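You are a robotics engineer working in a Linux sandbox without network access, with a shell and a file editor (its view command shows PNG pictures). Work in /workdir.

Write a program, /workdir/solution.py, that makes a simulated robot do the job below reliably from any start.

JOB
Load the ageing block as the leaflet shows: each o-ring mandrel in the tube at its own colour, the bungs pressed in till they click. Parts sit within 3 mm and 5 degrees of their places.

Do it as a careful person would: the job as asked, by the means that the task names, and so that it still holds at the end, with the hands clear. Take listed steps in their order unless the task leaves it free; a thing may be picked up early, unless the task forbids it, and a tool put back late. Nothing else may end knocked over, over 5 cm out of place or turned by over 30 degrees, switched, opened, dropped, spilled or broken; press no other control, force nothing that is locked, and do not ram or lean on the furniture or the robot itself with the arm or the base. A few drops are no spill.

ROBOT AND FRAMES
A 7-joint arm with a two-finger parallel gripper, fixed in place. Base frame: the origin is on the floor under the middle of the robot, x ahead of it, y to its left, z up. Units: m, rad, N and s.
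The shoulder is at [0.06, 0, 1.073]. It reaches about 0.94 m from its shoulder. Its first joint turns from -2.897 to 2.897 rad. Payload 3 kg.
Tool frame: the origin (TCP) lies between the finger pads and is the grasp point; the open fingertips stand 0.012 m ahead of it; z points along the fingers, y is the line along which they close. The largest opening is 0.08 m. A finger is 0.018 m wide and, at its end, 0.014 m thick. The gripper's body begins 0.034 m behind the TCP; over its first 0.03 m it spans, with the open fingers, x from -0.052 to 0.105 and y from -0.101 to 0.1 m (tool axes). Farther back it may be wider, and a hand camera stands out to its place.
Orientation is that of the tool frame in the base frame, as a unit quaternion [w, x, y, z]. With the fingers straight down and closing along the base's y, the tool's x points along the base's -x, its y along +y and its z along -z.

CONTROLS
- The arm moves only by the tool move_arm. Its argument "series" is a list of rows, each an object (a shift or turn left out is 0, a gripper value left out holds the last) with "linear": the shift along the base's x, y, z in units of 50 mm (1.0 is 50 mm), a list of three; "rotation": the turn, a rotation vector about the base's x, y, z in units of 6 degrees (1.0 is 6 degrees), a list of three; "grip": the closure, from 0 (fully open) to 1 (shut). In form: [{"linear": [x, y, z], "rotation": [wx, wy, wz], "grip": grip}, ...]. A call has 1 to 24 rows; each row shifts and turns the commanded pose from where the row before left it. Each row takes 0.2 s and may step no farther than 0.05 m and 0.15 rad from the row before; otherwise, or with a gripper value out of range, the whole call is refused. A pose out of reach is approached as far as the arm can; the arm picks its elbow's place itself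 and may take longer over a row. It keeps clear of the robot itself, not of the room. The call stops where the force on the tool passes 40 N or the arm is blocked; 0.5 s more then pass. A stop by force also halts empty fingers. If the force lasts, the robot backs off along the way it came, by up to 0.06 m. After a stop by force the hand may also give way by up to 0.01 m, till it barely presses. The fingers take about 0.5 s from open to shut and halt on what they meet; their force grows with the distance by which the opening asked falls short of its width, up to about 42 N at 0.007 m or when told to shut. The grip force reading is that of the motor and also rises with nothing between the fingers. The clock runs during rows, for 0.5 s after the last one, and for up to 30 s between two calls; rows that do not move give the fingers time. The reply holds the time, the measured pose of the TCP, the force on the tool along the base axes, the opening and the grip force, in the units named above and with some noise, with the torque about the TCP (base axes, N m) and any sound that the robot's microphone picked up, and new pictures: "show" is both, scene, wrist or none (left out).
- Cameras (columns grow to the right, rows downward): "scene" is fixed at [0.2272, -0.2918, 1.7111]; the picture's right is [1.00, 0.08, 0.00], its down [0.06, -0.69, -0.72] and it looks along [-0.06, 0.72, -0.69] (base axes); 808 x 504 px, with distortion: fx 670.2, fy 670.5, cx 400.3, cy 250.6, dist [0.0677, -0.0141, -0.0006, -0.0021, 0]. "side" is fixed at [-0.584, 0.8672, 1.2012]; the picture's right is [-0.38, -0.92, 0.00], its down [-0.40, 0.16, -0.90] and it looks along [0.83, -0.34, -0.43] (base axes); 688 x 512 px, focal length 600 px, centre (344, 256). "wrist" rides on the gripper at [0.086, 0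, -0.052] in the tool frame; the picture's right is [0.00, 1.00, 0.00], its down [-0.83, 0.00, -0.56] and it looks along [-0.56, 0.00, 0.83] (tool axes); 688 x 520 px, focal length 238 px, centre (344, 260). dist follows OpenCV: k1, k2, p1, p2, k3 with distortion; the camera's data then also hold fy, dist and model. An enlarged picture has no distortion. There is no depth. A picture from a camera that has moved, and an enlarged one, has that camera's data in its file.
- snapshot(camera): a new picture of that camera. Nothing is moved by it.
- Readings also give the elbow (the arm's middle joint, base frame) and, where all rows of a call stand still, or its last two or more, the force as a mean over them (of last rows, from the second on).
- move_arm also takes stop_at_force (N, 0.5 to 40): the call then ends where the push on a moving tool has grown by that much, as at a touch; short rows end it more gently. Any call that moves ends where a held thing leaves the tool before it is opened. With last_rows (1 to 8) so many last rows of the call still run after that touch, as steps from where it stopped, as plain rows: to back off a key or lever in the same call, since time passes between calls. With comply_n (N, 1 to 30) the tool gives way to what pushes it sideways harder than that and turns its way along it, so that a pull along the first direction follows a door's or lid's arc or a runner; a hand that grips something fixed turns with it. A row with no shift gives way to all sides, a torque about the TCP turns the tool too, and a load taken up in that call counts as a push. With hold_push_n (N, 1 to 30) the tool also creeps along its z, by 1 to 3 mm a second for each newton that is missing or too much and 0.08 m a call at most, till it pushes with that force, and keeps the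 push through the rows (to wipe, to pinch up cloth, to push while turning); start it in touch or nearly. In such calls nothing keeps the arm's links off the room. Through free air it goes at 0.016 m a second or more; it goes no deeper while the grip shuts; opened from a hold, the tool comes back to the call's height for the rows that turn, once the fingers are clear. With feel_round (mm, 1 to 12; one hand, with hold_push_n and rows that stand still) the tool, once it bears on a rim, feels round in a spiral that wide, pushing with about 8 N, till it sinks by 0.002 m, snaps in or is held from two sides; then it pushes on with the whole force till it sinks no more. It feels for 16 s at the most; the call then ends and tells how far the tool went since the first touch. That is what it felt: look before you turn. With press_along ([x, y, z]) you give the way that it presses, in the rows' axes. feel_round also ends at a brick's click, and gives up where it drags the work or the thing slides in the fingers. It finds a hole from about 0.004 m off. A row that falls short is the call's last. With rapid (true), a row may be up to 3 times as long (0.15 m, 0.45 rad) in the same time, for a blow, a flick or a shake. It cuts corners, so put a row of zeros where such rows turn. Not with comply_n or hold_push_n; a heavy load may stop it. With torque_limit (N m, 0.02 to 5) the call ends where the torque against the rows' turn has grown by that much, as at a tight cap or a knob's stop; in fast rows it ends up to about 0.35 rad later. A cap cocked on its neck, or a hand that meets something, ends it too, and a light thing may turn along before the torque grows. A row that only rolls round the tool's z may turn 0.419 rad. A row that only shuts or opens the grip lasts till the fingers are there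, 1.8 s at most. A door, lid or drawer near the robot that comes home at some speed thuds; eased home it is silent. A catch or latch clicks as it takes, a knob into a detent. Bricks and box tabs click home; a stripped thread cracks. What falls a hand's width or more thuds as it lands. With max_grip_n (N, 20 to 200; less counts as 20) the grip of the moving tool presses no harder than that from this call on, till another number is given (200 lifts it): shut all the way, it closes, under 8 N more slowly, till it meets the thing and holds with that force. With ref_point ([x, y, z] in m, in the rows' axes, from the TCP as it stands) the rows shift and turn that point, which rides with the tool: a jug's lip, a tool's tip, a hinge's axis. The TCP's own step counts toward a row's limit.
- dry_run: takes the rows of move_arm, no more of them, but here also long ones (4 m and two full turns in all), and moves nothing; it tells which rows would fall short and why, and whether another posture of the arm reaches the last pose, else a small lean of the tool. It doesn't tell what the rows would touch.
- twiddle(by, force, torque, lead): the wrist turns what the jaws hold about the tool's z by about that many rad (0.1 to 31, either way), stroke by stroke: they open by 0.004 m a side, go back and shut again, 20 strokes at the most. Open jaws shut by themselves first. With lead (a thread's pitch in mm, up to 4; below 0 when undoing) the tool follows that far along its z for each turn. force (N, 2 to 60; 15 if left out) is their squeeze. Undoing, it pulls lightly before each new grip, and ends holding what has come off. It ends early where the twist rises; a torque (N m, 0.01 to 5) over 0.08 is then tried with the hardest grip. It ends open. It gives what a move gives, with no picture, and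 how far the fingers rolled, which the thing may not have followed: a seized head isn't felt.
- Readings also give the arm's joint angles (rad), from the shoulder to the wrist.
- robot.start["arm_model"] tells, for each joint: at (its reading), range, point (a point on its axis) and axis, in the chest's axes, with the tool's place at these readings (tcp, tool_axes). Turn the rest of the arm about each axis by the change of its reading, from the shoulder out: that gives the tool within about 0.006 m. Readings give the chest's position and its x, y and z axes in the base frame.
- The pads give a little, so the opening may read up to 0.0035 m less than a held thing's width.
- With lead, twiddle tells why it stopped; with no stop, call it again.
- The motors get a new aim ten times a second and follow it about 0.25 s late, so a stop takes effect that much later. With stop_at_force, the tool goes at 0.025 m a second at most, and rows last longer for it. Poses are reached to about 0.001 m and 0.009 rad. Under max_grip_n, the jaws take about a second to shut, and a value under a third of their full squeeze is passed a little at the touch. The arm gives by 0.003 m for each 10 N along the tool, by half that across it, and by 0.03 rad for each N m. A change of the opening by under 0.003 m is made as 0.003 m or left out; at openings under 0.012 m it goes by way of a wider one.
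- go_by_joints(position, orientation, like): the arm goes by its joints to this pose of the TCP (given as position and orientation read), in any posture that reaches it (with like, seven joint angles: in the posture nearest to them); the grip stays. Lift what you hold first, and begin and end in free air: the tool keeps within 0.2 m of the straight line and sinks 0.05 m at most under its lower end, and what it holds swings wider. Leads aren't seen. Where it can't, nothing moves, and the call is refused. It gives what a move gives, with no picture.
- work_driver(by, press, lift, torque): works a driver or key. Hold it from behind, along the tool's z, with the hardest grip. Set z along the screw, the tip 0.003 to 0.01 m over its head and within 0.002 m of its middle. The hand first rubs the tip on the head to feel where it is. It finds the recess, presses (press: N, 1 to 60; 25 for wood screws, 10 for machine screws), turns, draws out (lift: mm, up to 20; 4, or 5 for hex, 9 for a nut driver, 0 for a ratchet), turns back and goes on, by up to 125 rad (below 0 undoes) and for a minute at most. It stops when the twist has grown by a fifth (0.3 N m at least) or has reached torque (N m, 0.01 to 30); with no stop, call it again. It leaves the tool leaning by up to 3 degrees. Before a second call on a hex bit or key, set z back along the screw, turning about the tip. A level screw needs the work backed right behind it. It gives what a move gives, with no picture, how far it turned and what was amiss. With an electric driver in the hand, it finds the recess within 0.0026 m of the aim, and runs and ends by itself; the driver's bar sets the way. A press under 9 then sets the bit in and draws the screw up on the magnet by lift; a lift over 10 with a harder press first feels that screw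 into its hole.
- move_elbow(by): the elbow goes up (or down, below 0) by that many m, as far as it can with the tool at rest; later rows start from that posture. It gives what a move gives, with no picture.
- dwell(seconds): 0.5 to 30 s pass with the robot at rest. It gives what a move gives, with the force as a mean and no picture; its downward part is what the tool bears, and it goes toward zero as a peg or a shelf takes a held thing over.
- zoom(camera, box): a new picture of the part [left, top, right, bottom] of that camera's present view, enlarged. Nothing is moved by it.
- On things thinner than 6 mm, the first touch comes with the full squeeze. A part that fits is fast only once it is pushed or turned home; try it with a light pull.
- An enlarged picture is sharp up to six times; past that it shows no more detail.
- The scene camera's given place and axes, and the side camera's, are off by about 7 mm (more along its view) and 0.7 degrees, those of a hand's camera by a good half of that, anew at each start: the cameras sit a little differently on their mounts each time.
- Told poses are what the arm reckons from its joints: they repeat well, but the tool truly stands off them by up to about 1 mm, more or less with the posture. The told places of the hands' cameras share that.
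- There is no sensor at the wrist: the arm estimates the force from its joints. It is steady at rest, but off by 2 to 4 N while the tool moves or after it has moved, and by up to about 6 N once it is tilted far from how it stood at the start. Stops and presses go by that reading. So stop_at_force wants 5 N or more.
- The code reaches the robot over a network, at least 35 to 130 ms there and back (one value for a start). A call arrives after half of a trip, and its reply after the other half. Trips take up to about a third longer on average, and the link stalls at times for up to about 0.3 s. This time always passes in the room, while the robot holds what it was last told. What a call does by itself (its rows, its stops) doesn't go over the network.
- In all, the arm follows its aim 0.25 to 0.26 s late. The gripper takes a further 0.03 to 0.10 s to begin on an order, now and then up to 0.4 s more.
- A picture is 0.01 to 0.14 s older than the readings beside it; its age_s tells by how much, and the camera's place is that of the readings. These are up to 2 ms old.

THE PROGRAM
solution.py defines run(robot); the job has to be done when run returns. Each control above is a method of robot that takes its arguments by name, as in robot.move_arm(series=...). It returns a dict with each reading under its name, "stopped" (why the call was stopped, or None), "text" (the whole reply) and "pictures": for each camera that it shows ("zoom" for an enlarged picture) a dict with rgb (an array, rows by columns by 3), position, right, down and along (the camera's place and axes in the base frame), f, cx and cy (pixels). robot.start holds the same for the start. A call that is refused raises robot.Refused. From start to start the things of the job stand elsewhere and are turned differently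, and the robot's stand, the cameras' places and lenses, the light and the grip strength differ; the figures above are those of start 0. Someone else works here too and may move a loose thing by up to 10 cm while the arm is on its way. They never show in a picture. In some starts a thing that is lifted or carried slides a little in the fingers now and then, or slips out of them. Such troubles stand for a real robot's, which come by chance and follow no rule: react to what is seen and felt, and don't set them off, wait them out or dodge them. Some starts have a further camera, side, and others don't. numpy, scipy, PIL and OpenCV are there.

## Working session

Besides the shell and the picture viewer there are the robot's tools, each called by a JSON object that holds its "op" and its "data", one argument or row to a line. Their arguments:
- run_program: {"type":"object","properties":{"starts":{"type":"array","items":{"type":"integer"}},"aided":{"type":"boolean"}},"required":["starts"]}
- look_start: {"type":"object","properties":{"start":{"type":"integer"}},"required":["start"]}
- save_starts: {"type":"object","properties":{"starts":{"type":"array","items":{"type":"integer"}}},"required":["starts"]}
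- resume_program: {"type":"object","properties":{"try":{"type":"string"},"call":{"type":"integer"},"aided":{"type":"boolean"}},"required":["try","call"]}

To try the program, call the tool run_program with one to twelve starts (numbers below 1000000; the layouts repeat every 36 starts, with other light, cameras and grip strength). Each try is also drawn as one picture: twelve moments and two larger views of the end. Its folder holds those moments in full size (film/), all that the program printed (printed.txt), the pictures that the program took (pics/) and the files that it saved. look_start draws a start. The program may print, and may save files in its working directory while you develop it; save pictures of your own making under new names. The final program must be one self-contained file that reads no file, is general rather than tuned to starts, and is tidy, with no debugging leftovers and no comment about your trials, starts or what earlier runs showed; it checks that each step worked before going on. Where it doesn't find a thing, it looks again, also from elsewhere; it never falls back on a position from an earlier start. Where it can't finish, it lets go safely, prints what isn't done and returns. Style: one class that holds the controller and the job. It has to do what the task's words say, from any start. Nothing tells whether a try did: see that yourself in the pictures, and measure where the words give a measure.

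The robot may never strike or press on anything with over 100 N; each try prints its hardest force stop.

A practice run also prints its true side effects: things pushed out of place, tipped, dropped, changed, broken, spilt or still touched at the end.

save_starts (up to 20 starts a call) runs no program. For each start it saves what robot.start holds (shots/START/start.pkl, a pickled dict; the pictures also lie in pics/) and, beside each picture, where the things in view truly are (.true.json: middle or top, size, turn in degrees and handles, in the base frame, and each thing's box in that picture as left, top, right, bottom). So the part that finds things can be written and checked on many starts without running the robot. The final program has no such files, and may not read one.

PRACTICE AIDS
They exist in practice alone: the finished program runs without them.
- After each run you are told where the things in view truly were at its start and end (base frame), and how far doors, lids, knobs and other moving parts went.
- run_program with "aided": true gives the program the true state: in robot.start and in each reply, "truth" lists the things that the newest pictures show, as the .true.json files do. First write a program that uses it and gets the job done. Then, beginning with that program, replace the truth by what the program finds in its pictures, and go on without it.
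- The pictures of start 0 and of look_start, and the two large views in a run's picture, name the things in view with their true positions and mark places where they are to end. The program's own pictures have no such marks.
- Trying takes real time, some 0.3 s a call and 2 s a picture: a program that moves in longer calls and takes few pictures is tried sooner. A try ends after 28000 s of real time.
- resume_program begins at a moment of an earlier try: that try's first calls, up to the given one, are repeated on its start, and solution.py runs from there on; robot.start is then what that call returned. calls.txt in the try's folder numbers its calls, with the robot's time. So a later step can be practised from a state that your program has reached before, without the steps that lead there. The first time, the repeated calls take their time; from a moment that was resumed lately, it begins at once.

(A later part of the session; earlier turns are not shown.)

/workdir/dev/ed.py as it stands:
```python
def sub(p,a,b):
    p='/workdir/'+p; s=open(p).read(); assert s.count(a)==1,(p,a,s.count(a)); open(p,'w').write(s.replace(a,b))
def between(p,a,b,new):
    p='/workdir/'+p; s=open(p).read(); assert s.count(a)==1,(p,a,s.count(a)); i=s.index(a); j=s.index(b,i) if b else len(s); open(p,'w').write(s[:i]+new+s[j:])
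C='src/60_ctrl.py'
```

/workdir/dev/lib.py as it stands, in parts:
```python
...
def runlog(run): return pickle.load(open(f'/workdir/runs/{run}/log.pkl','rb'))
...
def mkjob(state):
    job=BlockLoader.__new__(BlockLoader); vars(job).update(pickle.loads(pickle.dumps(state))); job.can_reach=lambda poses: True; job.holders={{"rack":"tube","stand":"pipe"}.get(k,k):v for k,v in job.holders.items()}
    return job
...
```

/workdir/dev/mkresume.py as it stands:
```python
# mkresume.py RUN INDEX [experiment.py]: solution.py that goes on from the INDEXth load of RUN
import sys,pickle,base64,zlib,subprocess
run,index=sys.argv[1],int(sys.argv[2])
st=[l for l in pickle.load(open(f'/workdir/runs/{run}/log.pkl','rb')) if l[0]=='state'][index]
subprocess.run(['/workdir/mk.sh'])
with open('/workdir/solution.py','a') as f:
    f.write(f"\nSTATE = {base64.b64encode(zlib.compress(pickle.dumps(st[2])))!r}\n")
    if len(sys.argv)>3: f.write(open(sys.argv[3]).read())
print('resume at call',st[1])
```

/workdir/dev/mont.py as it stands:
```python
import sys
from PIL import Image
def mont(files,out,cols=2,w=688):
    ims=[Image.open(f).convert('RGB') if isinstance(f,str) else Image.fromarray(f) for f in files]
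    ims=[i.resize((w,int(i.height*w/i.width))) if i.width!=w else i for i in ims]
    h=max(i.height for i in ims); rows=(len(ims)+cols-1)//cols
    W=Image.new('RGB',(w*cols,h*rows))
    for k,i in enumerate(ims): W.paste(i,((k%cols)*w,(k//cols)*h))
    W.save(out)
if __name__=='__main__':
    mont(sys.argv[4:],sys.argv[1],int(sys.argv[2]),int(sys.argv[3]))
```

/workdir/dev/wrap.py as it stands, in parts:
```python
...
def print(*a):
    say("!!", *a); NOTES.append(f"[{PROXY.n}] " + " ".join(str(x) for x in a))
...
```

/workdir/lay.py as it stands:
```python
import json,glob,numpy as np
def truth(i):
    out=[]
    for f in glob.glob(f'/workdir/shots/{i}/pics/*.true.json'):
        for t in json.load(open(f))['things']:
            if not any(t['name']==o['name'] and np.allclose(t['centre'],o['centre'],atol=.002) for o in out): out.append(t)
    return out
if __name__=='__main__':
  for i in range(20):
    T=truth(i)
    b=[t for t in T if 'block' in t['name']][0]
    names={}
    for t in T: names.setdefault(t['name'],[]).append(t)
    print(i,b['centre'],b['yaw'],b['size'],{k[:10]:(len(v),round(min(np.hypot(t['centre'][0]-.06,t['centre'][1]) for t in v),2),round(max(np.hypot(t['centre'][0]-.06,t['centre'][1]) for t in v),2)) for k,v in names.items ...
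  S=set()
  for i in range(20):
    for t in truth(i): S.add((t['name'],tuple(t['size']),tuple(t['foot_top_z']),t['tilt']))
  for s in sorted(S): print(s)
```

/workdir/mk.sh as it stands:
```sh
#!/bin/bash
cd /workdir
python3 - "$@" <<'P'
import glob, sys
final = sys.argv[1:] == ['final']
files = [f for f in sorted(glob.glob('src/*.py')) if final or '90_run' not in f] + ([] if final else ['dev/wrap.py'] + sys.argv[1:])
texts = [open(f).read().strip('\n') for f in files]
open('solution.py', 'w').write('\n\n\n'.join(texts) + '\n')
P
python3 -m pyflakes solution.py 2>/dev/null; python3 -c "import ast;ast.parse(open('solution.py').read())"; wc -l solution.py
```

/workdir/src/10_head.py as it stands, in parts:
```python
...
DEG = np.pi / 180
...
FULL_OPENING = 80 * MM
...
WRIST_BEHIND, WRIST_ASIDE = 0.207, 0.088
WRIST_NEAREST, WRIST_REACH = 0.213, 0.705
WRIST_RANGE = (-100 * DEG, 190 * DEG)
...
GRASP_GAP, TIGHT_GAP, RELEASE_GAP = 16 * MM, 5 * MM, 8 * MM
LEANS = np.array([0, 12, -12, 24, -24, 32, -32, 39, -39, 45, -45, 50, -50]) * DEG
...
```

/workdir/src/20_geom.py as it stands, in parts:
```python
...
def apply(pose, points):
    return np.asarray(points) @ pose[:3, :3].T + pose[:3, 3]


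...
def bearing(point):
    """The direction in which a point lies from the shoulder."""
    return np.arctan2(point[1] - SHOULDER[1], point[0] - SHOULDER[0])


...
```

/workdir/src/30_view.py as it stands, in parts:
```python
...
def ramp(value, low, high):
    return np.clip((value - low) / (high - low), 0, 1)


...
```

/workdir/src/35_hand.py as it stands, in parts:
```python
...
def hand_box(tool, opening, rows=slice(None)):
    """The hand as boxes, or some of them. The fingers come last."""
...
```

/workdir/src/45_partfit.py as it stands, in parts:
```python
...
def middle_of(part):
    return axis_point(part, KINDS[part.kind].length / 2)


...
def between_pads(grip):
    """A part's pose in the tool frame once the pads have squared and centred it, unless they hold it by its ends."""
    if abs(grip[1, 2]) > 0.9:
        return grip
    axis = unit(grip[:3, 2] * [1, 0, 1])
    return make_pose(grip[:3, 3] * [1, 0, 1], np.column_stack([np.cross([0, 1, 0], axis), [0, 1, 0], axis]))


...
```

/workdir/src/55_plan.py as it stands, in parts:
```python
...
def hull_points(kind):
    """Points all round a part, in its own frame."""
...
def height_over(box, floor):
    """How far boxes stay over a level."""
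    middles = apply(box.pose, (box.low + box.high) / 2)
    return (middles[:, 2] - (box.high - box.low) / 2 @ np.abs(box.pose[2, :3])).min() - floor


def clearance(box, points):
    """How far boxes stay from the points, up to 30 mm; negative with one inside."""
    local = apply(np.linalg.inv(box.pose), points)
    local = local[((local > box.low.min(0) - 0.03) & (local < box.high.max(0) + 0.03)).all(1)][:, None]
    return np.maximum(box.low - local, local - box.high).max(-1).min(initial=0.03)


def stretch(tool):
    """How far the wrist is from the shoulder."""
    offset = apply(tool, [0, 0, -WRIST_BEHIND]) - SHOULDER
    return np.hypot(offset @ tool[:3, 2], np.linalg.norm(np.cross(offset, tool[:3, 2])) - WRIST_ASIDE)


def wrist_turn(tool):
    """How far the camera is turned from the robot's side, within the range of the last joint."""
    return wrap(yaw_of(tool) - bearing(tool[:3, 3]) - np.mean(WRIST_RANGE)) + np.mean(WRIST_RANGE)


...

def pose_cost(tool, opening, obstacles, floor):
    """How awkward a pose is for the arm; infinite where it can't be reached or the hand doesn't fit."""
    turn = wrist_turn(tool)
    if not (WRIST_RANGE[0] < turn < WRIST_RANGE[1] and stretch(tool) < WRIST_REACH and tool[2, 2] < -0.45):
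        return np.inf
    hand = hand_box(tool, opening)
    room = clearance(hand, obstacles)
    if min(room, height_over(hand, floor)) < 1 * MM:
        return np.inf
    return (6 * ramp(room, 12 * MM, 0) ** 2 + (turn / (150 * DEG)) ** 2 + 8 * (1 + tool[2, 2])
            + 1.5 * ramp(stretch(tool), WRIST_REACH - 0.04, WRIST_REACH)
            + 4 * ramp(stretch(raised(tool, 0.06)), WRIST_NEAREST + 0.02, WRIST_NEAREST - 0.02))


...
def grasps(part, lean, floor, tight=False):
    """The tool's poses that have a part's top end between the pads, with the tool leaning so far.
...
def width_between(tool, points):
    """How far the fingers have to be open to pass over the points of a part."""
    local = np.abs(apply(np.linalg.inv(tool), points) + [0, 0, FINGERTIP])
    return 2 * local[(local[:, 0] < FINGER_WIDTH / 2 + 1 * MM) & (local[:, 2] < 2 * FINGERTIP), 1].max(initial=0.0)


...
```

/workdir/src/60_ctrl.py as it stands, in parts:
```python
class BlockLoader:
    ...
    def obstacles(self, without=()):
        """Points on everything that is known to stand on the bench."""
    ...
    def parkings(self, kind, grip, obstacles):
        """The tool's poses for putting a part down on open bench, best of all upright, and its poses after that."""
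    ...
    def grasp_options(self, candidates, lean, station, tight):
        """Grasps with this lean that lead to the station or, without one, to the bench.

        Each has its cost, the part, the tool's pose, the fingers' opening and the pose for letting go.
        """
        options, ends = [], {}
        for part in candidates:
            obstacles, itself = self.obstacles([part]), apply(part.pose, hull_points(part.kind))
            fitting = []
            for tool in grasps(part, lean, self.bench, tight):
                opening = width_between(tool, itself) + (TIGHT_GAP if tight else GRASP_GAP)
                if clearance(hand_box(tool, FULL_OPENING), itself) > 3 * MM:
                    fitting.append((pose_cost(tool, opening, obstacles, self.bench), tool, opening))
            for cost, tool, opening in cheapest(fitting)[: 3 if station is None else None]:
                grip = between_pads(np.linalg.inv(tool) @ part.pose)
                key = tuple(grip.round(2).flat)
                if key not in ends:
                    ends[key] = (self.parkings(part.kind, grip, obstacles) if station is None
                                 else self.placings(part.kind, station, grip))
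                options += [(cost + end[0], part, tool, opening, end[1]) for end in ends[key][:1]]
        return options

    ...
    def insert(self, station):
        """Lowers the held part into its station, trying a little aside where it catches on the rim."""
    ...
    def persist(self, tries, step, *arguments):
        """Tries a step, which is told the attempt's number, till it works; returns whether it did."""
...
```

{"op": "run_program", "data": {
  "starts": [157,158,159,160,161,162,163,180,181,182,183,184]
}}

```text
start 157: the program ran to its end; ended at 571 s after 399 calls; force stops 0; side effects: none; picture: runs/043_start157/film.png
truly, at the start (base frame, m): ageing block middle [0.566, -0.311, 0.757], turned -146.0 degrees; ageing tube middle [0.727, 0.073, 0.772], turned 63.0 degrees; ageing tube middle [0.576, 0.034, 0.772], turned -74.0 degrees; ageing tube middle [0.617, 0.075, 0.772], turned 61.0 degrees; ageing tube middle [0.596, -0.112, 0.772], turned 47.0 degrees; o-ring mandrel middle [0.417, -0.507, 0.762], turned 115.0 degrees; o-ring mandrel middle [0.281, -0.291, 0.762], turned -38.0 degrees; o-ring mandrel middle [0.263, -0.373, 0.762], turned 33.0 degrees; o-ring mandrel middle [0.302, -0.439, 0.762], turned 156.0 degrees; vent pipe middle [0.366, -0.236, 0.766], turned -47.0 degrees; vent pipe middle [0.333, -0.268, 0.766], turned -47.0 degrees; vent pipe middle [0.398, -0.27, 0.766], turned -47.0 degrees; vent pipe middle [0.364, -0.301, 0.766], turned -47.0 degrees; bored bung middle [0.474, -0.097, 0.742], turned 109.0 degrees; bored bung middle [0.539, -0.174, 0.742], turned 8.0 degrees; bored bung middle [0.412, -0.172, 0.742], turned -175.0 degrees
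truly, at the end (base frame, m): ageing block middle [0.566, -0.311, 0.757], turned -146.0 degrees; ageing tube middle [0.548, -0.335, 0.787], turned 143.0 degrees; ageing tube middle [0.501, -0.366, 0.787], turned -65.0 degrees; ageing tube middle [0.595, -0.302, 0.787], turned 98.0 degrees; ageing tube middle [0.642, -0.27, 0.787], turned 87.0 degrees; o-ring mandrel middle [0.642, -0.27, 0.781], turned -163.0 degrees; o-ring mandrel middle [0.595, -0.301, 0.781], turned -26.0 degrees; o-ring mandrel middle [0.548, -0.335, 0.781], turned 179.0 degrees; o-ring mandrel middle [0.502, -0.365, 0.781], turned 165.0 degrees; vent pipe middle [0.642, -0.269, 0.856], turned -83.0 degrees; vent pipe middle [0.594, -0.302, 0.856], turned -51.0 degrees; vent pipe middle [0.548, -0.335, 0.856], turned -79.0 degrees; vent pipe middle [0.501, -0.366, 0.856], turned -60.0 degrees; bored bung middle [0.642, -0.27, 0.83], turned 177.0 degrees; bored bung middle [0.595, -0.302, 0.83], turned 98.0 degrees; bored bung middle [0.548, -0.335, 0.83], turned -37.0 degrees

loaded 16 clicked 4 calls 399 real 734

start 158: the program ran to its end; ended at 598 s after 432 calls; force stops 1, the hardest at 45 N; side effects: none; picture: runs/043_start158/film.png
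truly, at the start (base frame, m): ageing block middle [0.283, 0.643, 0.757], turned -43.0 degrees; ageing tube middle [-0.064, 0.659, 0.772], turned -180.0 degrees; ageing tube middle [0.073, 0.632, 0.776], turned 41.0 degrees; ageing tube middle [0.096, 0.846, 0.772], turned -72.0 degrees; ageing tube middle [0.121, 0.674, 0.776], turned 41.0 degrees; o-ring mandrel middle [0.372, 0.465, 0.762], turned 26.0 degrees; o-ring mandrel middle [0.461, 0.321, 0.762], turned -64.0 degrees; o-ring mandrel middle [0.479, 0.367, 0.762], turned -43.0 degrees; o-ring mandrel middle [0.293, 0.316, 0.762], turned 121.0 degrees; vent pipe middle [0.279, 0.401, 0.766], turned 46.0 degrees; vent pipe middle [0.312, 0.369, 0.766], turned 46.0 degrees; vent pipe middle [0.311, 0.434, 0.766], turned 46.0 degrees; vent pipe middle [0.344, 0.402, 0.766], turned 46.0 degrees; bored bung middle [0.136, 0.584, 0.742], turned -131.0 degrees; bored bung middle [0.195, 0.526, 0.742], turned -67.0 degrees; bored bung middle [0.207, 0.413, 0.742], turned 52.0 degrees
truly, at the end (base frame, m): ageing block middle [0.283, 0.643, 0.757], turned -43.0 degrees; ageing tube middle [0.227, 0.707, 0.787], turned -172.0 degrees; ageing tube middle [0.268, 0.668, 0.787], turned -138.0 degrees; ageing tube middle [0.352, 0.591, 0.787], turned 65.0 degrees; ageing tube middle [0.31, 0.63, 0.787], turned -169.0 degrees; o-ring mandrel middle [0.227, 0.708, 0.781], turned 49.0 degrees; o-ring mandrel middle [0.268, 0.668, 0.781], turned 132.0 degrees; o-ring mandrel middle [0.31, 0.63, 0.781], turned 117.0 degrees; o-ring mandrel middle [0.352, 0.591, 0.781], turned -148.0 degrees; vent pipe middle [0.31, 0.63, 0.856], turned 15.0 degrees; vent pipe middle [0.352, 0.591, 0.856], turned 42.0 degrees; vent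 pipe middle [0.227, 0.707, 0.856], turned 23.0 degrees; vent pipe middle [0.268, 0.668, 0.856], turned 54.0 degrees; bored bung middle [0.268, 0.668, 0.83], turned 42.0 degrees; bored bung middle [0.227, 0.707, 0.83], turned 8.0 degrees; bored bung middle [0.31, 0.63, 0.83], turned -79.0 degrees

loaded 16 clicked 4 calls 432 real 856

start 159: the program ran to its end; ended at 551 s after 405 calls; force stops 0; side effects: none; picture: runs/043_start159/film.png
truly, at the start (base frame, m): ageing block middle [0.626, 0.322, 0.757], turned -107.0 degrees; ageing tube middle [0.365, 0.658, 0.772], turned -162.0 degrees; ageing tube middle [0.442, 0.498, 0.776], turned 5.0 degrees; ageing tube middle [0.442, 0.671, 0.772], turned 97.0 degrees; ageing tube middle [0.629, 0.55, 0.772], turned 89.0 degrees; o-ring mandrel middle [0.673, 0.07, 0.762], turned 16.0 degrees; o-ring mandrel middle [0.411, 0.178, 0.762], turned -149.0 degrees; o-ring mandrel middle [0.6, 0.018, 0.762], turned 156.0 degrees; o-ring mandrel middle [0.482, 0.008, 0.762], turned 7.0 degrees; vent pipe middle [0.503, 0.142, 0.766], turned -11.0 degrees; vent pipe middle [0.494, 0.097, 0.766], turned -11.0 degrees; vent pipe middle [0.548, 0.133, 0.766], turned -11.0 degrees; vent pipe middle [0.539, 0.088, 0.766], turned -11.0 degrees; bored bung middle [0.391, 0.424, 0.742], turned -99.0 degrees; bored bung middle [0.459, 0.384, 0.742], turned 105.0 degrees; bored bung middle [0.412, 0.325, 0.742], turned -13.0 degrees
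truly, at the end (base frame, m): ageing block middle [0.626, 0.322, 0.757], turned -107.0 degrees; ageing tube middle [0.643, 0.346, 0.787], turned -36.0 degrees; ageing tube middle [0.66, 0.4, 0.787], turned 47.0 degrees; ageing tube middle [0.626, 0.291, 0.787], turned 93.0 degrees; ageing tube middle [0.61, 0.237, 0.787], turned 124.0 degrees; o-ring mandrel middle [0.659, 0.4, 0.781], turned 97.0 degrees; o-ring mandrel middle [0.642, 0.346, 0.781], turned -5.0 degrees; o-ring mandrel middle [0.627, 0.292, 0.781], turned -167.0 degrees; o-ring mandrel middle [0.609, 0.238, 0.781], turned 53.0 degrees; vent pipe middle [0.659, 0.401, 0.856], turned -44.0 degrees; vent pipe middle [0.642, 0.346, 0.856], turned -19.0 degrees; vent pipe middle [0.626, 0.291, 0.856], turned -45.0 degrees; vent pipe middle [0.609, 0.237, 0.856], turned -14.0 degrees; bored bung middle [0.66, 0.4, 0.83], turned -43.0 degrees; bored bung middle [0.626, 0.291, 0.83], turned -177.0 degrees; bored bung middle [0.643, 0.346, 0.83], turned 144.0 degrees

loaded 16 clicked 4 calls 405 real 725

start 160: the program ran to its end; ended at 619 s after 439 calls; force stops 0; side effects: none; picture: runs/043_start160/film.png
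truly, at the start (base frame, m): ageing block middle [0.631, 0.307, 0.757], turned -82.0 degrees; ageing tube middle [0.38, 0.595, 0.772], turned -58.0 degrees; ageing tube middle [0.448, 0.518, 0.776], turned 0.0 degrees; ageing tube middle [0.546, 0.656, 0.772], turned -89.0 degrees; ageing tube middle [0.571, 0.532, 0.772], turned 98.0 degrees; o-ring mandrel middle [0.417, 0.126, 0.762], turned -53.0 degrees; o-ring mandrel middle [0.474, 0.133, 0.762], turned 52.0 degrees; o-ring mandrel middle [0.595, 0.031, 0.762], turned -133.0 degrees; o-ring mandrel middle [0.516, 0.033, 0.762], turned -17.0 degrees; vent pipe middle [0.572, 0.138, 0.766], turned 10.0 degrees; vent pipe middle [0.579, 0.093, 0.766], turned 10.0 degrees; vent pipe middle [0.617, 0.146, 0.766], turned 10.0 degrees; vent pipe middle [0.625, 0.1, 0.766], turned 10.0 degrees; bored bung middle [0.41, 0.355, 0.742], turned 157.0 degrees; bored bung middle [0.486, 0.341, 0.742], turned 58.0 degrees; bored bung middle [0.492, 0.414, 0.742], turned -161.0 degrees
truly, at the end (base frame, m): ageing block middle [0.631, 0.307, 0.757], turned -82.0 degrees; ageing tube middle [0.629, 0.394, 0.787], turned -23.0 degrees; ageing tube middle [0.636, 0.337, 0.787], turned 114.0 degrees; ageing tube middle [0.651, 0.223, 0.787], turned -77.0 degrees; ageing tube middle [0.644, 0.28, 0.787], turned 158.0 degrees; o-ring mandrel middle [0.629, 0.394, 0.781], turned 19.0 degrees; o-ring mandrel middle [0.635, 0.337, 0.781], turned 168.0 degrees; o-ring mandrel middle [0.645, 0.279, 0.781], turned -42.0 degrees; o-ring mandrel middle [0.651, 0.223, 0.781], turned -6.0 degrees; vent pipe middle [0.628, 0.394, 0.856], turned -23.0 degrees; vent pipe middle [0.636, 0.337, 0.856], turned 20.0 degrees; vent pipe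 middle [0.644, 0.28, 0.856], turned -24.0 degrees; vent pipe middle [0.651, 0.223, 0.856], turned 5.0 degrees; bored bung middle [0.644, 0.28, 0.83], turned -112.0 degrees; bored bung middle [0.629, 0.394, 0.83], turned 157.0 degrees; bored bung middle [0.651, 0.223, 0.83], turned -77.0 degrees
[28] Setback: a tube holder isn't where it was.
loaded 16 clicked 4 calls 439 real 811

start 161: the program ran to its end; ended at 562 s after 402 calls; force stops 0; side effects: none; picture: runs/043_start161/film.png
truly, at the start (base frame, m): ageing block middle [0.592, -0.168, 0.757], turned -133.0 degrees; ageing tube middle [0.781, 0.165, 0.772], turned 26.0 degrees; ageing tube middle [0.598, 0.145, 0.772], turned -73.0 degrees; ageing tube middle [0.814, 0.052, 0.772], turned 5.0 degrees; ageing tube middle [0.767, -0.023, 0.772], turned 121.0 degrees; o-ring mandrel middle [0.447, -0.236, 0.762], turned -38.0 degrees; o-ring mandrel middle [0.213, -0.227, 0.762], turned -146.0 degrees; o-ring mandrel middle [0.438, -0.29, 0.762], turned -174.0 degrees; o-ring mandrel middle [0.272, -0.212, 0.762], turned 1.0 degrees; vent pipe middle [0.418, -0.124, 0.766], turned -36.0 degrees; vent pipe middle [0.391, -0.161, 0.766], turned -36.0 degrees; vent pipe middle [0.455, -0.151, 0.766], turned -36.0 degrees; vent pipe middle [0.428, -0.188, 0.766], turned -36.0 degrees; bored bung middle [0.526, 0.058, 0.742], turned 68.0 degrees; bored bung middle [0.72, -0.068, 0.742], turned 68.0 degrees; bored bung middle [0.519, -0.089, 0.742], turned -104.0 degrees
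truly, at the end (base frame, m): ageing block middle [0.592, -0.168, 0.757], turned -133.0 degrees; ageing tube middle [0.618, -0.154, 0.787], turned 93.0 degrees; ageing tube middle [0.579, -0.195, 0.787], turned 17.0 degrees; ageing tube middle [0.541, -0.237, 0.787], turned 83.0 degrees; ageing tube middle [0.657, -0.112, 0.787], turned 142.0 degrees; o-ring mandrel middle [0.656, -0.112, 0.781], turned -17.0 degrees; o-ring mandrel middle [0.619, -0.154, 0.781], turned -32.0 degrees; o-ring mandrel middle [0.578, -0.196, 0.781], turned -69.0 degrees; o-ring mandrel middle [0.54, -0.237, 0.781], turned 99.0 degrees; vent pipe middle [0.579, -0.195, 0.856], turned -73.0 degrees; vent pipe middle [0.541, -0.237, 0.856], turned -38.0 degrees; vent pipe middle [0.656, -0.112, 0.856], turned -70.0 degrees; vent pipe middle [0.618, -0.154, 0.856], turned -40.0 degrees; bored bung middle [0.657, -0.112, 0.83], turned 142.0 degrees; bored bung middle [0.541, -0.237, 0.83], turned 83.0 degrees; bored bung middle [0.618, -0.154, 0.83], turned 3.0 degrees

loaded 16 clicked 4 calls 402 real 746

start 162: the program ran to its end; ended at 867 s after 552 calls; force stops 0; side effects: none; picture: runs/043_start162/film.png
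truly, at the start (base frame, m): ageing block middle [0.759, 0.205, 0.757], turned -96.0 degrees; ageing tube middle [0.703, 0.6, 0.772], turned -40.0 degrees; ageing tube middle [0.529, 0.379, 0.772], turned -104.0 degrees; ageing tube middle [0.828, 0.432, 0.772], turned 33.0 degrees; ageing tube middle [0.719, 0.384, 0.772], turned -138.0 degrees; o-ring mandrel middle [0.728, 0.026, 0.762], turned -24.0 degrees; o-ring mandrel middle [0.533, -0.061, 0.762], turned 105.0 degrees; o-ring mandrel middle [0.761, -0.05, 0.762], turned -39.0 degrees; o-ring mandrel middle [0.698, -0.028, 0.762], turned -69.0 degrees; vent pipe middle [0.567, 0.059, 0.766], turned -5.0 degrees; vent pipe middle [0.562, 0.013, 0.766], turned -5.0 degrees; vent pipe middle [0.613, 0.054, 0.766], turned -5.0 degrees; vent pipe middle [0.608, 0.009, 0.766], turned -5.0 degrees; bored bung middle [0.664, 0.298, 0.742], turned -133.0 degrees; bored bung middle [0.52, 0.236, 0.742], turned -157.0 degrees; bored bung middle [0.662, 0.173, 0.742], turned -130.0 degrees
truly, at the end (base frame, m): ageing block middle [0.759, 0.205, 0.757], turned -96.0 degrees; ageing tube middle [0.765, 0.176, 0.787], turned 12.0 degrees; ageing tube middle [0.771, 0.232, 0.787], turned 77.0 degrees; ageing tube middle [0.808, 0.485, 0.745], turned 21.0 degrees; ageing tube middle [0.778, 0.289, 0.787], turned -73.0 degrees; o-ring mandrel middle [0.779, 0.289, 0.781], turned 52.0 degrees; o-ring mandrel middle [0.772, 0.232, 0.781], turned -49.0 degrees; o-ring mandrel middle [0.765, 0.175, 0.781], turned 39.0 degrees; o-ring mandrel middle [0.698, -0.028, 0.762], turned -69.0 degrees; vent pipe middle [0.778, 0.289, 0.856], turned -35.0 degrees; vent pipe middle [0.77, 0.232, 0.856], turned -5.0 degrees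; vent pipe middle [0.765, 0.176, 0.856], turned -25.0 degrees; vent pipe middle [0.608, 0.008, 0.766], turned -4.0 degrees; bored bung middle [0.771, 0.232, 0.83], turned 77.0 degrees; bored bung middle [0.778, 0.289, 0.83], turned -73.0 degrees; bored bung middle [0.662, 0.173, 0.742], turned -130.0 degrees
[103] Setback: the tube slipped out of the fingers.
[134] Setback: no tube can be reached.
[158] Setback: no tube can be reached.
[182] Setback: no tube can be reached.
[206] Setback: no tube can be reached.
[230] Setback: no tube can be reached.
[253] Setback: no tube can be reached.
[448] Setback: the pipe slipped out of the fingers.
[482] Setback: the pipe slipped out of the fingers.
[552] Not done: the green station, from its tube on.
loaded 12 clicked 3 calls 552 real 956

start 163: the program ran to its end; ended at 608 s after 444 calls; force stops 0; side effects: none; picture: runs/043_start163/film.png
truly, at the start (base frame, m): ageing block middle [0.643, 0.391, 0.757], turned -94.0 degrees; ageing tube middle [0.39, 0.62, 0.772], turned -28.0 degrees; ageing tube middle [0.413, 0.475, 0.772], turned -18.0 degrees; ageing tube middle [0.488, 0.699, 0.772], turned -151.0 degrees; ageing tube middle [0.558, 0.49, 0.772], turned 103.0 degrees; o-ring mandrel middle [0.637, 0.221, 0.762], turned -129.0 degrees; o-ring mandrel middle [0.392, 0.094, 0.762], turned -143.0 degrees; o-ring mandrel middle [0.506, 0.126, 0.762], turned 121.0 degrees; o-ring mandrel middle [0.53, 0.048, 0.762], turned 138.0 degrees; vent pipe middle [0.448, 0.244, 0.766], turned -12.0 degrees; vent pipe middle [0.438, 0.199, 0.766], turned -12.0 degrees; vent pipe middle [0.493, 0.235, 0.766], turned -12.0 degrees; vent pipe middle [0.483, 0.19, 0.766], turned -12.0 degrees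; bored bung middle [0.349, 0.445, 0.742], turned 36.0 degrees; bored bung middle [0.558, 0.387, 0.742], turned 28.0 degrees; bored bung middle [0.454, 0.359, 0.742], turned 54.0 degrees
truly, at the end (base frame, m): ageing block middle [0.643, 0.391, 0.757], turned -94.0 degrees; ageing tube middle [0.658, 0.475, 0.787], turned 3.0 degrees; ageing tube middle [0.654, 0.419, 0.787], turned 29.0 degrees; ageing tube middle [0.646, 0.305, 0.787], turned 10.0 degrees; ageing tube middle [0.65, 0.362, 0.787], turned -124.0 degrees; o-ring mandrel middle [0.659, 0.476, 0.781], turned -81.0 degrees; o-ring mandrel middle [0.655, 0.419, 0.781], turned -112.0 degrees; o-ring mandrel middle [0.65, 0.361, 0.781], turned -134.0 degrees; o-ring mandrel middle [0.647, 0.306, 0.781], turned -50.0 degrees; vent pipe middle [0.654, 0.419, 0.856], turned -35.0 degrees; vent pipe middle [0.65, 0.362, 0.856], turned -35.0 degrees; vent pipe middle [0.657, 0.475, 0.856], turned -35.0 degrees; vent pipe middle [0.646, 0.305, 0.856], turned -22.0 degrees; bored bung middle [0.658, 0.475, 0.83], turned 93.0 degrees; bored bung middle [0.65, 0.362, 0.83], turned -124.0 degrees; bored bung middle [0.654, 0.419, 0.83], turned 119.0 degrees

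loaded 16 clicked 4 calls 444 real 916

start 180: the program ran to its end; ended at 618 s after 449 calls; force stops 0; side effects: none; picture: runs/043_start180/film.png
truly, at the start (base frame, m): ageing block middle [0.205, 0.624, 0.757], turned -33.0 degrees; ageing tube middle [-0.149, 0.755, 0.772], turned 0.0 degrees; ageing tube middle [0.018, 0.573, 0.772], turned -115.0 degrees; ageing tube middle [0.026, 0.82, 0.776], turned 64.0 degrees; ageing tube middle [0.084, 0.793, 0.776], turned 64.0 degrees; o-ring mandrel middle [0.413, 0.41, 0.762], turned 16.0 degrees; o-ring mandrel middle [0.257, 0.331, 0.762], turned 50.0 degrees; o-ring mandrel middle [0.385, 0.358, 0.762], turned -17.0 degrees; o-ring mandrel middle [0.336, 0.336, 0.762], turned 86.0 degrees; vent pipe middle [0.274, 0.464, 0.766], turned 49.0 degrees; vent pipe middle [0.309, 0.434, 0.766], turned 49.0 degrees; vent pipe middle [0.304, 0.499, 0.766], turned 49.0 degrees; vent pipe middle [0.339, 0.469, 0.766], turned 49.0 degrees; bored bung middle [0.087, 0.56, 0.742], turned 27.0 degrees; bored bung middle [0.141, 0.424, 0.742], turned 150.0 degrees; bored bung middle [0.062, 0.617, 0.742], turned -122.0 degrees
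truly, at the end (base frame, m): ageing block middle [0.205, 0.624, 0.757], turned -33.0 degrees; ageing tube middle [0.186, 0.647, 0.787], turned 73.0 degrees; ageing tube middle [0.138, 0.679, 0.787], turned -34.0 degrees; ageing tube middle [0.281, 0.584, 0.787], turned 90.0 degrees; ageing tube middle [0.234, 0.616, 0.787], turned 41.0 degrees; o-ring mandrel middle [0.139, 0.678, 0.781], turned 75.0 degrees; o-ring mandrel middle [0.186, 0.647, 0.781], turned 127.0 degrees; o-ring mandrel middle [0.234, 0.615, 0.781], turned 17.0 degrees; o-ring mandrel middle [0.281, 0.585, 0.781], turned 116.0 degrees; vent pipe middle [0.139, 0.679, 0.856], turned 25.0 degrees; vent pipe middle [0.186, 0.647, 0.856], turned 55.0 degrees; vent pipe middle [0.234, 0.615, 0.856], turned 25.0 degrees; vent pipe middle [0.281, 0.584, 0.856], turned 55.0 degrees; bored bung middle [0.234, 0.616, 0.83], turned 131.0 degrees; bored bung middle [0.138, 0.679, 0.83], turned -34.0 degrees; bored bung middle [0.281, 0.584, 0.83], turned 0.0 degrees
[358] Setback: the pipe slipped out of the fingers.
loaded 16 clicked 4 calls 449 real 830

start 181: the program ran to its end; ended at 560 s after 420 calls; force stops 0; side effects: none; picture: runs/043_start181/film.png
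truly, at the start (base frame, m): ageing block middle [0.256, 0.603, 0.757], turned -40.0 degrees; ageing tube middle [-0.061, 0.652, 0.772], turned 7.0 degrees; ageing tube middle [0.047, 0.599, 0.772], turned 59.0 degrees; ageing tube middle [0.002, 0.779, 0.776], turned 61.0 degrees; ageing tube middle [0.094, 0.776, 0.772], turned 129.0 degrees; o-ring mandrel middle [0.41, 0.512, 0.762], turned 118.0 degrees; o-ring mandrel middle [0.179, 0.432, 0.762], turned -51.0 degrees; o-ring mandrel middle [0.452, 0.439, 0.762], turned -21.0 degrees; o-ring mandrel middle [0.292, 0.323, 0.762], turned 9.0 degrees; vent pipe middle [0.269, 0.414, 0.766], turned 44.0 degrees; vent pipe middle [0.301, 0.381, 0.766], turned 44.0 degrees; vent pipe middle [0.302, 0.446, 0.766], turned 44.0 degrees; vent pipe middle [0.334, 0.413, 0.766], turned 44.0 degrees; bored bung middle [0.174, 0.516, 0.742], turned 101.0 degrees; bored bung middle [0.129, 0.462, 0.742], turned 102.0 degrees; bored bung middle [0.242, 0.463, 0.742], turned -164.0 degrees
truly, at the end (base frame, m): ageing block middle [0.256, 0.603, 0.757], turned -40.0 degrees; ageing tube middle [0.196, 0.664, 0.787], turned 18.0 degrees; ageing tube middle [0.24, 0.628, 0.787], turned -164.0 degrees; ageing tube middle [0.327, 0.556, 0.787], turned 118.0 degrees; ageing tube middle [0.284, 0.591, 0.787], turned -137.0 degrees; o-ring mandrel middle [0.195, 0.663, 0.781], turned 175.0 degrees; o-ring mandrel middle [0.24, 0.628, 0.781], turned 88.0 degrees; o-ring mandrel middle [0.283, 0.592, 0.781], turned 91.0 degrees; o-ring mandrel middle [0.326, 0.555, 0.781], turned 53.0 degrees; vent pipe middle [0.195, 0.664, 0.856], turned 20.0 degrees; vent pipe middle [0.24, 0.628, 0.856], turned 45.0 degrees; vent pipe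 middle [0.284, 0.592, 0.856], turned 22.0 degrees; vent pipe middle [0.327, 0.556, 0.856], turned 45.0 degrees; bored bung middle [0.24, 0.628, 0.83], turned -74.0 degrees; bored bung middle [0.196, 0.664, 0.83], turned -162.0 degrees; bored bung middle [0.327, 0.556, 0.83], turned 28.0 degrees

loaded 16 clicked 4 calls 420 real 742

start 182: the program ran to its end; ended at 609 s after 431 calls; force stops 0; side effects: none; picture: runs/043_start182/film.png
truly, at the start (base frame, m): ageing block middle [0.452, 0.632, 0.757], turned -48.0 degrees; ageing tube middle [0.22, 0.646, 0.772], turned -65.0 degrees; ageing tube middle [0.182, 0.717, 0.772], turned -175.0 degrees; ageing tube middle [0.136, 0.667, 0.772], turned 31.0 degrees; ageing tube middle [0.308, 0.807, 0.776], turned 34.0 degrees; o-ring mandrel middle [0.593, 0.532, 0.762], turned 133.0 degrees; o-ring mandrel middle [0.419, 0.342, 0.762], turned -15.0 degrees; o-ring mandrel middle [0.548, 0.396, 0.762], turned 102.0 degrees; o-ring mandrel middle [0.469, 0.416, 0.762], turned 92.0 degrees; vent pipe middle [0.385, 0.489, 0.766], turned 24.0 degrees; vent pipe middle [0.404, 0.447, 0.766], turned 24.0 degrees; vent pipe middle [0.427, 0.507, 0.766], turned 24.0 degrees; vent pipe middle [0.446, 0.465, 0.766], turned 24.0 degrees; bored bung middle [0.363, 0.569, 0.742], turned -100.0 degrees; bored bung middle [0.322, 0.645, 0.742], turned 21.0 degrees; bored bung middle [0.334, 0.512, 0.742], turned -38.0 degrees
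truly, at the end (base frame, m): ageing block middle [0.452, 0.632, 0.757], turned -48.0 degrees; ageing tube middle [0.478, 0.617, 0.787], turned -40.0 degrees; ageing tube middle [0.402, 0.702, 0.787], turned -85.0 degrees; ageing tube middle [0.44, 0.659, 0.787], turned 108.0 degrees; ageing tube middle [0.516, 0.574, 0.787], turned 172.0 degrees; o-ring mandrel middle [0.402, 0.701, 0.781], turned -93.0 degrees; o-ring mandrel middle [0.44, 0.659, 0.781], turned 78.0 degrees; o-ring mandrel middle [0.478, 0.616, 0.781], turned -114.0 degrees; o-ring mandrel middle [0.516, 0.574, 0.781], turned -131.0 degrees; vent pipe middle [0.402, 0.701, 0.856], turned 5.0 degrees; vent pipe middle [0.44, 0.659, 0.856], turned 25.0 degrees; vent pipe middle [0.478, 0.617, 0.856], turned 7.0 degrees; vent pipe middle [0.515, 0.574, 0.856], turned 25.0 degrees; bored bung middle [0.516, 0.574, 0.83], turned 82.0 degrees; bored bung middle [0.478, 0.617, 0.83], turned -130.0 degrees; bored bung middle [0.44, 0.659, 0.83], turned 108.0 degrees

loaded 16 clicked 4 calls 431 real 863

start 183: the program ran to its end; ended at 522 s after 395 calls; force stops 0; side effects: none; picture: runs/043_start183/film.png
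truly, at the start (base frame, m): ageing block middle [0.635, 0.273, 0.757], turned -42.0 degrees; ageing tube middle [0.491, 0.429, 0.772], turned -129.0 degrees; ageing tube middle [0.429, 0.437, 0.772], turned 116.0 degrees; ageing tube middle [0.421, 0.526, 0.772], turned 91.0 degrees; ageing tube middle [0.622, 0.461, 0.776], turned 4.0 degrees; o-ring mandrel middle [0.635, 0.092, 0.762], turned -174.0 degrees; o-ring mandrel middle [0.583, -0.059, 0.762], turned -2.0 degrees; o-ring mandrel middle [0.672, 0.042, 0.762], turned -160.0 degrees; o-ring mandrel middle [0.495, -0.033, 0.762], turned 11.0 degrees; vent pipe middle [0.509, 0.108, 0.766], turned -2.0 degrees; vent pipe middle [0.508, 0.062, 0.766], turned -2.0 degrees; vent pipe middle [0.555, 0.106, 0.766], turned -2.0 degrees; vent pipe middle [0.554, 0.06, 0.766], turned -2.0 degrees; bored bung middle [0.416, 0.305, 0.742], turned 2.0 degrees; bored bung middle [0.47, 0.337, 0.742], turned 9.0 degrees; bored bung middle [0.456, 0.242, 0.742], turned -175.0 degrees
truly, at the end (base frame, m): ageing block middle [0.635, 0.273, 0.757], turned -42.0 degrees; ageing tube middle [0.704, 0.222, 0.787], turned -119.0 degrees; ageing tube middle [0.661, 0.261, 0.787], turned 106.0 degrees; ageing tube middle [0.619, 0.299, 0.787], turned 63.0 degrees; ageing tube middle [0.577, 0.337, 0.787], turned 72.0 degrees; o-ring mandrel middle [0.578, 0.336, 0.781], turned -81.0 degrees; o-ring mandrel middle [0.619, 0.299, 0.781], turned -91.0 degrees; o-ring mandrel middle [0.661, 0.26, 0.781], turned -123.0 degrees; o-ring mandrel middle [0.703, 0.222, 0.781], turned 117.0 degrees; vent pipe middle [0.577, 0.337, 0.856], turned -5.0 degrees; vent pipe middle [0.619, 0.298, 0.856], turned 25.0 degrees; vent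 pipe middle [0.661, 0.26, 0.856], turned -15.0 degrees; vent pipe middle [0.703, 0.222, 0.856], turned 15.0 degrees; bored bung middle [0.577, 0.337, 0.83], turned 72.0 degrees; bored bung middle [0.704, 0.222, 0.83], turned 61.0 degrees; bored bung middle [0.619, 0.299, 0.83], turned -117.0 degrees

loaded 16 clicked 4 calls 395 real 715

start 184: the program ran to its end; ended at 576 s after 414 calls; force stops 0; side effects: none; picture: runs/043_start184/film.png
truly, at the start (base frame, m): ageing block middle [0.249, -0.575, 0.757], turned 0.0 degrees; ageing tube middle [0.531, -0.332, 0.772], turned -25.0 degrees; ageing tube middle [0.319, -0.464, 0.772], turned -39.0 degrees; ageing tube middle [0.606, -0.483, 0.772], turned -20.0 degrees; ageing tube middle [0.411, -0.478, 0.776], turned -103.0 degrees; o-ring mandrel middle [-0.058, -0.575, 0.762], turned -33.0 degrees; o-ring mandrel middle [0.053, -0.493, 0.762], turned 78.0 degrees; o-ring mandrel middle [-0.012, -0.447, 0.762], turned -63.0 degrees; o-ring mandrel middle [-0.073, -0.434, 0.762], turned -100.0 degrees; vent pipe middle [0.183, -0.447, 0.766], turned -79.0 degrees; vent pipe middle [0.137, -0.455, 0.766], turned -79.0 degrees; vent pipe middle [0.191, -0.492, 0.766], turned -79.0 degrees; vent pipe middle [0.146, -0.5, 0.766], turned -79.0 degrees; bored bung middle [0.342, -0.358, 0.742], turned -41.0 degrees; bored bung middle [0.258, -0.369, 0.742], turned -123.0 degrees; bored bung middle [0.068, -0.312, 0.742], turned 62.0 degrees
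truly, at the end (base frame, m): ageing block middle [0.249, -0.575, 0.757], turned 0.0 degrees; ageing tube middle [0.335, -0.566, 0.787], turned 14.0 degrees; ageing tube middle [0.164, -0.565, 0.787], turned -38.0 degrees; ageing tube middle [0.221, -0.565, 0.787], turned -18.0 degrees; ageing tube middle [0.278, -0.566, 0.787], turned 56.0 degrees; o-ring mandrel middle [0.165, -0.566, 0.781], turned 19.0 degrees; o-ring mandrel middle [0.22, -0.566, 0.781], turned 86.0 degrees; o-ring mandrel middle [0.278, -0.566, 0.781], turned 98.0 degrees; o-ring mandrel middle [0.335, -0.565, 0.781], turned -6.0 degrees; vent pipe middle [0.164, -0.566, 0.856], turned -125.0 degrees; vent pipe middle [0.22, -0.565, 0.856], turned -79.0 degrees; vent pipe middle [0.278, -0.565, 0.856], turned -64.0 degrees; vent pipe middle [0.335, -0.565, 0.856], turned -79.0 degrees; bored bung middle [0.164, -0.565, 0.83], turned 52.0 degrees; bored bung middle [0.221, -0.565, 0.83], turned -18.0 degrees; bored bung middle [0.335, -0.566, 0.83], turned -166.0 degrees

loaded 16 clicked 4 calls 414 real 791
```

```bash
cd /workdir; sed -n '/slipped/,+22p' runs/043_start162/detail.txt | grep -v "elbow\|not seated\|block#" | head -9 | cut -c1-150; cat > dev/t45.py <<'E'
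import sys; sys.path.insert(0,'dev')
from lib import *
log=runlog('043_start162')
st=[l for l in log if l[0]=='state']
i=[k for k,l in enumerate(st) if l[3:]==('tube',3,2)][0]; S=st[i]; print('index',i,'call',S[1])
job=mkjob(S[2])
part=[p for p in job.parts if p.station is None and p.kind=='tube'][0]
print('foot',part.pose[:3,3],'axis',part.pose[:3,2],'bearing',bearing(middle_of(part))/DEG, 'axis yaw', np.arctan2(part.pose[1,2],part.pose[0,2])/DEG)
obs=job.obstacles([part])
for lean in LEANS:
    T=grasps(part,lean,job.bench,True); fit=[t for t in T if min(clearance(hand_box(t,.035),obs),height_over(hand_box(t,.035),job.bench))>1e-3 and WRIST_RANGE[0]<wrist_turn(t)<WRIST_RANGE[1]]
    print(round(lean/DEG), len(T), len(fit), round(min([stretch(t) for t in fit],default=9),3), end=' | ')
E
python3 dev/t45.py
```

```text
!! Setback: the tube slipped out of the fingers.
   tube#106 0.03 dfoot [2.6 2.3 2.1] dtop [2.6 2.3 2.1]
   tube#109 0.05 dfoot [-0.7 -2.4 -2. ] dtop [-0.7 -2.4 -2. ]
   tube#114 0.06 dfoot [-1.   1.7 -1.1] dtop [-1.   1.7 -1.1]
bench ['tube', 'pipe'] bun:0.87 bun:0.85 bun:0.85 bun:0.84 bla:0.70 red:0.66 gre:0.66 pip:0.63 blu:0.63 pip:0.62 pip:0.54 pip:0.53 call 126
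   lead tube 0.47 [808.1 486.7 746.3] tilt 90 yaw 110
   lead tube 0.34 [812.6 474.7 746.3] tilt 90 yaw -70
   lead tube 0.09 [791.6 458.2 773.8] tilt 0 yaw 0
   lead tube 0.09 [794.6 494.2 773.8] tilt 180 yaw 110
index 5 call 134
foot [0.823 0.447 0.746] axis [-0.367  0.93   0.013] bearing 33.05964221725769 axis yaw 111.50864953041257
0 384 122 0.744 | 12 384 75 0.755 | -12 384 102 0.753 | 24 384 51 0.784 | -24 384 78 0.738 | 32 384 0 9 | -32 384 72 0.724 | 39 384 0 9 | -39 384 69 0.716 | 45 384 0 9 | -45 384 69 0.712 | 50 384 0 9 | -50 384 64 0.816 | 
```

```bash
cd /workdir; python3 - <<'E'
import sys; sys.path.insert(0,'dev')
from ed import *
P='src/55_plan.py'
sub(P,'def pose_cost(tool, opening, obstacles, floor):','def pose_cost(tool, opening, obstacles, floor, reach=WRIST_REACH):')
sub(P,'and stretch(tool) < WRIST_REACH and','and stretch(tool) < reach and')
sub(P,'1.5 * ramp(stretch(tool), WRIST_REACH - 0.04, WRIST_REACH)','1.5 * ramp(stretch(tool), reach - 0.04, reach)')
sub('src/10_head.py','WRIST_NEAREST, WRIST_REACH = 0.213, 0.705','WRIST_NEAREST, WRIST_REACH, WRIST_FARTHEST = 0.213, 0.705, 0.719')
sub(C,'        options, ends = [], {}\n','        options, ends, reach = [], {}, WRIST_FARTHEST if tight else WRIST_REACH\n')
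sub(C,'fitting.append((pose_cost(tool, opening, obstacles, self.bench), tool, opening))','fitting.append((pose_cost(tool, opening, obstacles, self.bench, reach), tool, opening))')
E
cat > dev/x_one.py <<'E'


def EXPERIMENT(job):
    job.persist(4, job.load, "tube", 3)
E
python3 dev/mkresume.py 043_start162 5 dev/x_one.py
```

```text
2021 solution.py
resume at call 134
```

{"op": "resume_program", "data": {
  "try": "runs/043_start162",
  "call": 134
}}

```text
start 162: the program ran to its end; ended at 346 s after 73 calls; force stops 0; side effects: none; picture: runs/044_start162/film.png
truly, at the start (base frame, m): ageing block middle [0.759, 0.205, 0.757], turned -96.0 degrees; ageing tube middle [0.703, 0.6, 0.772], turned -40.0 degrees; ageing tube middle [0.529, 0.379, 0.772], turned -104.0 degrees; ageing tube middle [0.828, 0.432, 0.772], turned 33.0 degrees; ageing tube middle [0.719, 0.384, 0.772], turned -138.0 degrees; o-ring mandrel middle [0.728, 0.026, 0.762], turned -24.0 degrees; o-ring mandrel middle [0.533, -0.061, 0.762], turned 105.0 degrees; o-ring mandrel middle [0.761, -0.05, 0.762], turned -39.0 degrees; o-ring mandrel middle [0.698, -0.028, 0.762], turned -69.0 degrees; vent pipe middle [0.567, 0.059, 0.766], turned -5.0 degrees; vent pipe middle [0.562, 0.013, 0.766], turned -5.0 degrees; vent pipe middle [0.613, 0.054, 0.766], turned -5.0 degrees; vent pipe middle [0.608, 0.009, 0.766], turned -5.0 degrees; bored bung middle [0.664, 0.298, 0.742], turned -133.0 degrees; bored bung middle [0.52, 0.236, 0.742], turned -157.0 degrees; bored bung middle [0.662, 0.173, 0.742], turned -130.0 degrees
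truly, at the end (base frame, m): ageing block middle [0.759, 0.205, 0.757], turned -96.0 degrees; ageing tube middle [0.765, 0.176, 0.787], turned -40.0 degrees; ageing tube middle [0.772, 0.232, 0.787], turned -103.0 degrees; ageing tube middle [0.808, 0.485, 0.745], turned 21.0 degrees; ageing tube middle [0.778, 0.288, 0.787], turned -158.0 degrees; o-ring mandrel middle [0.728, 0.026, 0.762], turned -24.0 degrees; o-ring mandrel middle [0.533, -0.061, 0.762], turned 105.0 degrees; o-ring mandrel middle [0.761, -0.05, 0.762], turned -39.0 degrees; o-ring mandrel middle [0.698, -0.028, 0.762], turned -69.0 degrees; vent pipe middle [0.567, 0.059, 0.766], turned -5.0 degrees; vent pipe middle [0.562, 0.013, 0.766], turned -5.0 degrees; vent pipe middle [0.613, 0.054, 0.766], turned -5.0 degrees; vent pipe middle [0.608, 0.009, 0.766], turned -5.0 degrees; bored bung middle [0.664, 0.298, 0.742], turned -133.0 degrees; bored bung middle [0.52, 0.236, 0.742], turned -157.0 degrees; bored bung middle [0.662, 0.173, 0.742], turned -130.0 degrees
[0] Setback: no tube can be reached.
[24] Setback: no tube can be reached.
[48] Setback: no tube can be reached.
[71] Setback: no tube can be reached.
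loaded 3 clicked 0 calls 71 real 124
```

```bash
cd /workdir; grep -c dry_run runs/044_start162/texts.txt; grep "^would\|^every" runs/044_start162/texts.txt | cut -c1-230 | head -8; cat >> dev/t45.py <<'E'
print()
itself=apply(part.pose,hull_points('tube'))
for lean in (-39,-45):
    for t in grasps(part,lean*DEG,job.bench,True):
        if stretch(t)<0.719:
            op=width_between(t,itself)+TIGHT_GAP
            print(lean, round(stretch(t),3), 'self',round(clearance(hand_box(t,FULL_OPENING),itself)*1e3), 'cost',round(pose_cost(t,op,obs,job.bench,0.719),1),'op',round(op*1e3),'floor',round(height_over(hand_box(t,op),job.bench)*1e3), 'park',len(job.parkings('tube',between_pads(np.linalg.inv(t)@part.pose),obs)))
E
python3 dev/t45.py | tail -n +4 | head -20
```

```text
0
-39 0.718 self -2 cost 4.5 op 90 floor 2 park 3
-39 0.716 self -3 cost 4.4 op 90 floor 2 park 2
-45 0.717 self -3 cost 5.9 op 90 floor 1 park 2
-45 0.714 self -2 cost 5.8 op 90 floor 1 park 2
-45 0.712 self -3 cost 5.7 op 90 floor 1 park 2
```

```bash
cd /workdir; python3 - <<'E'
import sys; sys.path.insert(0,'dev')
from ed import *
P='src/55_plan.py'
sub(P,'def pose_cost(tool, opening, obstacles, floor, reach=WRIST_REACH):','def pose_cost(tool, opening, obstacles, floor):')
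sub(P,'and stretch(tool) < reach and','and stretch(tool) < WRIST_REACH and')
sub(P,'1.5 * ramp(stretch(tool), reach - 0.04, reach)','1.5 * ramp(stretch(tool), WRIST_REACH - 0.04, WRIST_REACH)')
sub('src/10_head.py','WRIST_NEAREST, WRIST_REACH, WRIST_FARTHEST = 0.213, 0.705, 0.719','WRIST_NEAREST, WRIST_REACH = 0.213, 0.705')
sub(C,'        options, ends, reach = [], {}, WRIST_FARTHEST if tight else WRIST_REACH\n','        options, ends = [], {}\n')
sub(C,'self.bench, reach), tool, opening))','self.bench), tool, opening))')
E
./mk.sh final; cmp solution.py final_v2.py && echo same_as_v2; python3 dev/lint.py; grep -n "open(\|pickle\|truth\|import " solution.py; tail -4 solution.py
```

```text
1890 solution.py
same_as_v2
unused in free_hand {'attempt'}
once: ['__init__']
self undefined set() self unused set()
long [] blank3 0
8:import functools
9:import itertools
10:from types import SimpleNamespace as Record
12:import cv2
13:import numpy as np
14:from scipy.optimize import least_squares
15:from scipy.spatial.transform import Rotation


def run(robot):
    BlockLoader(robot).do_job()
```

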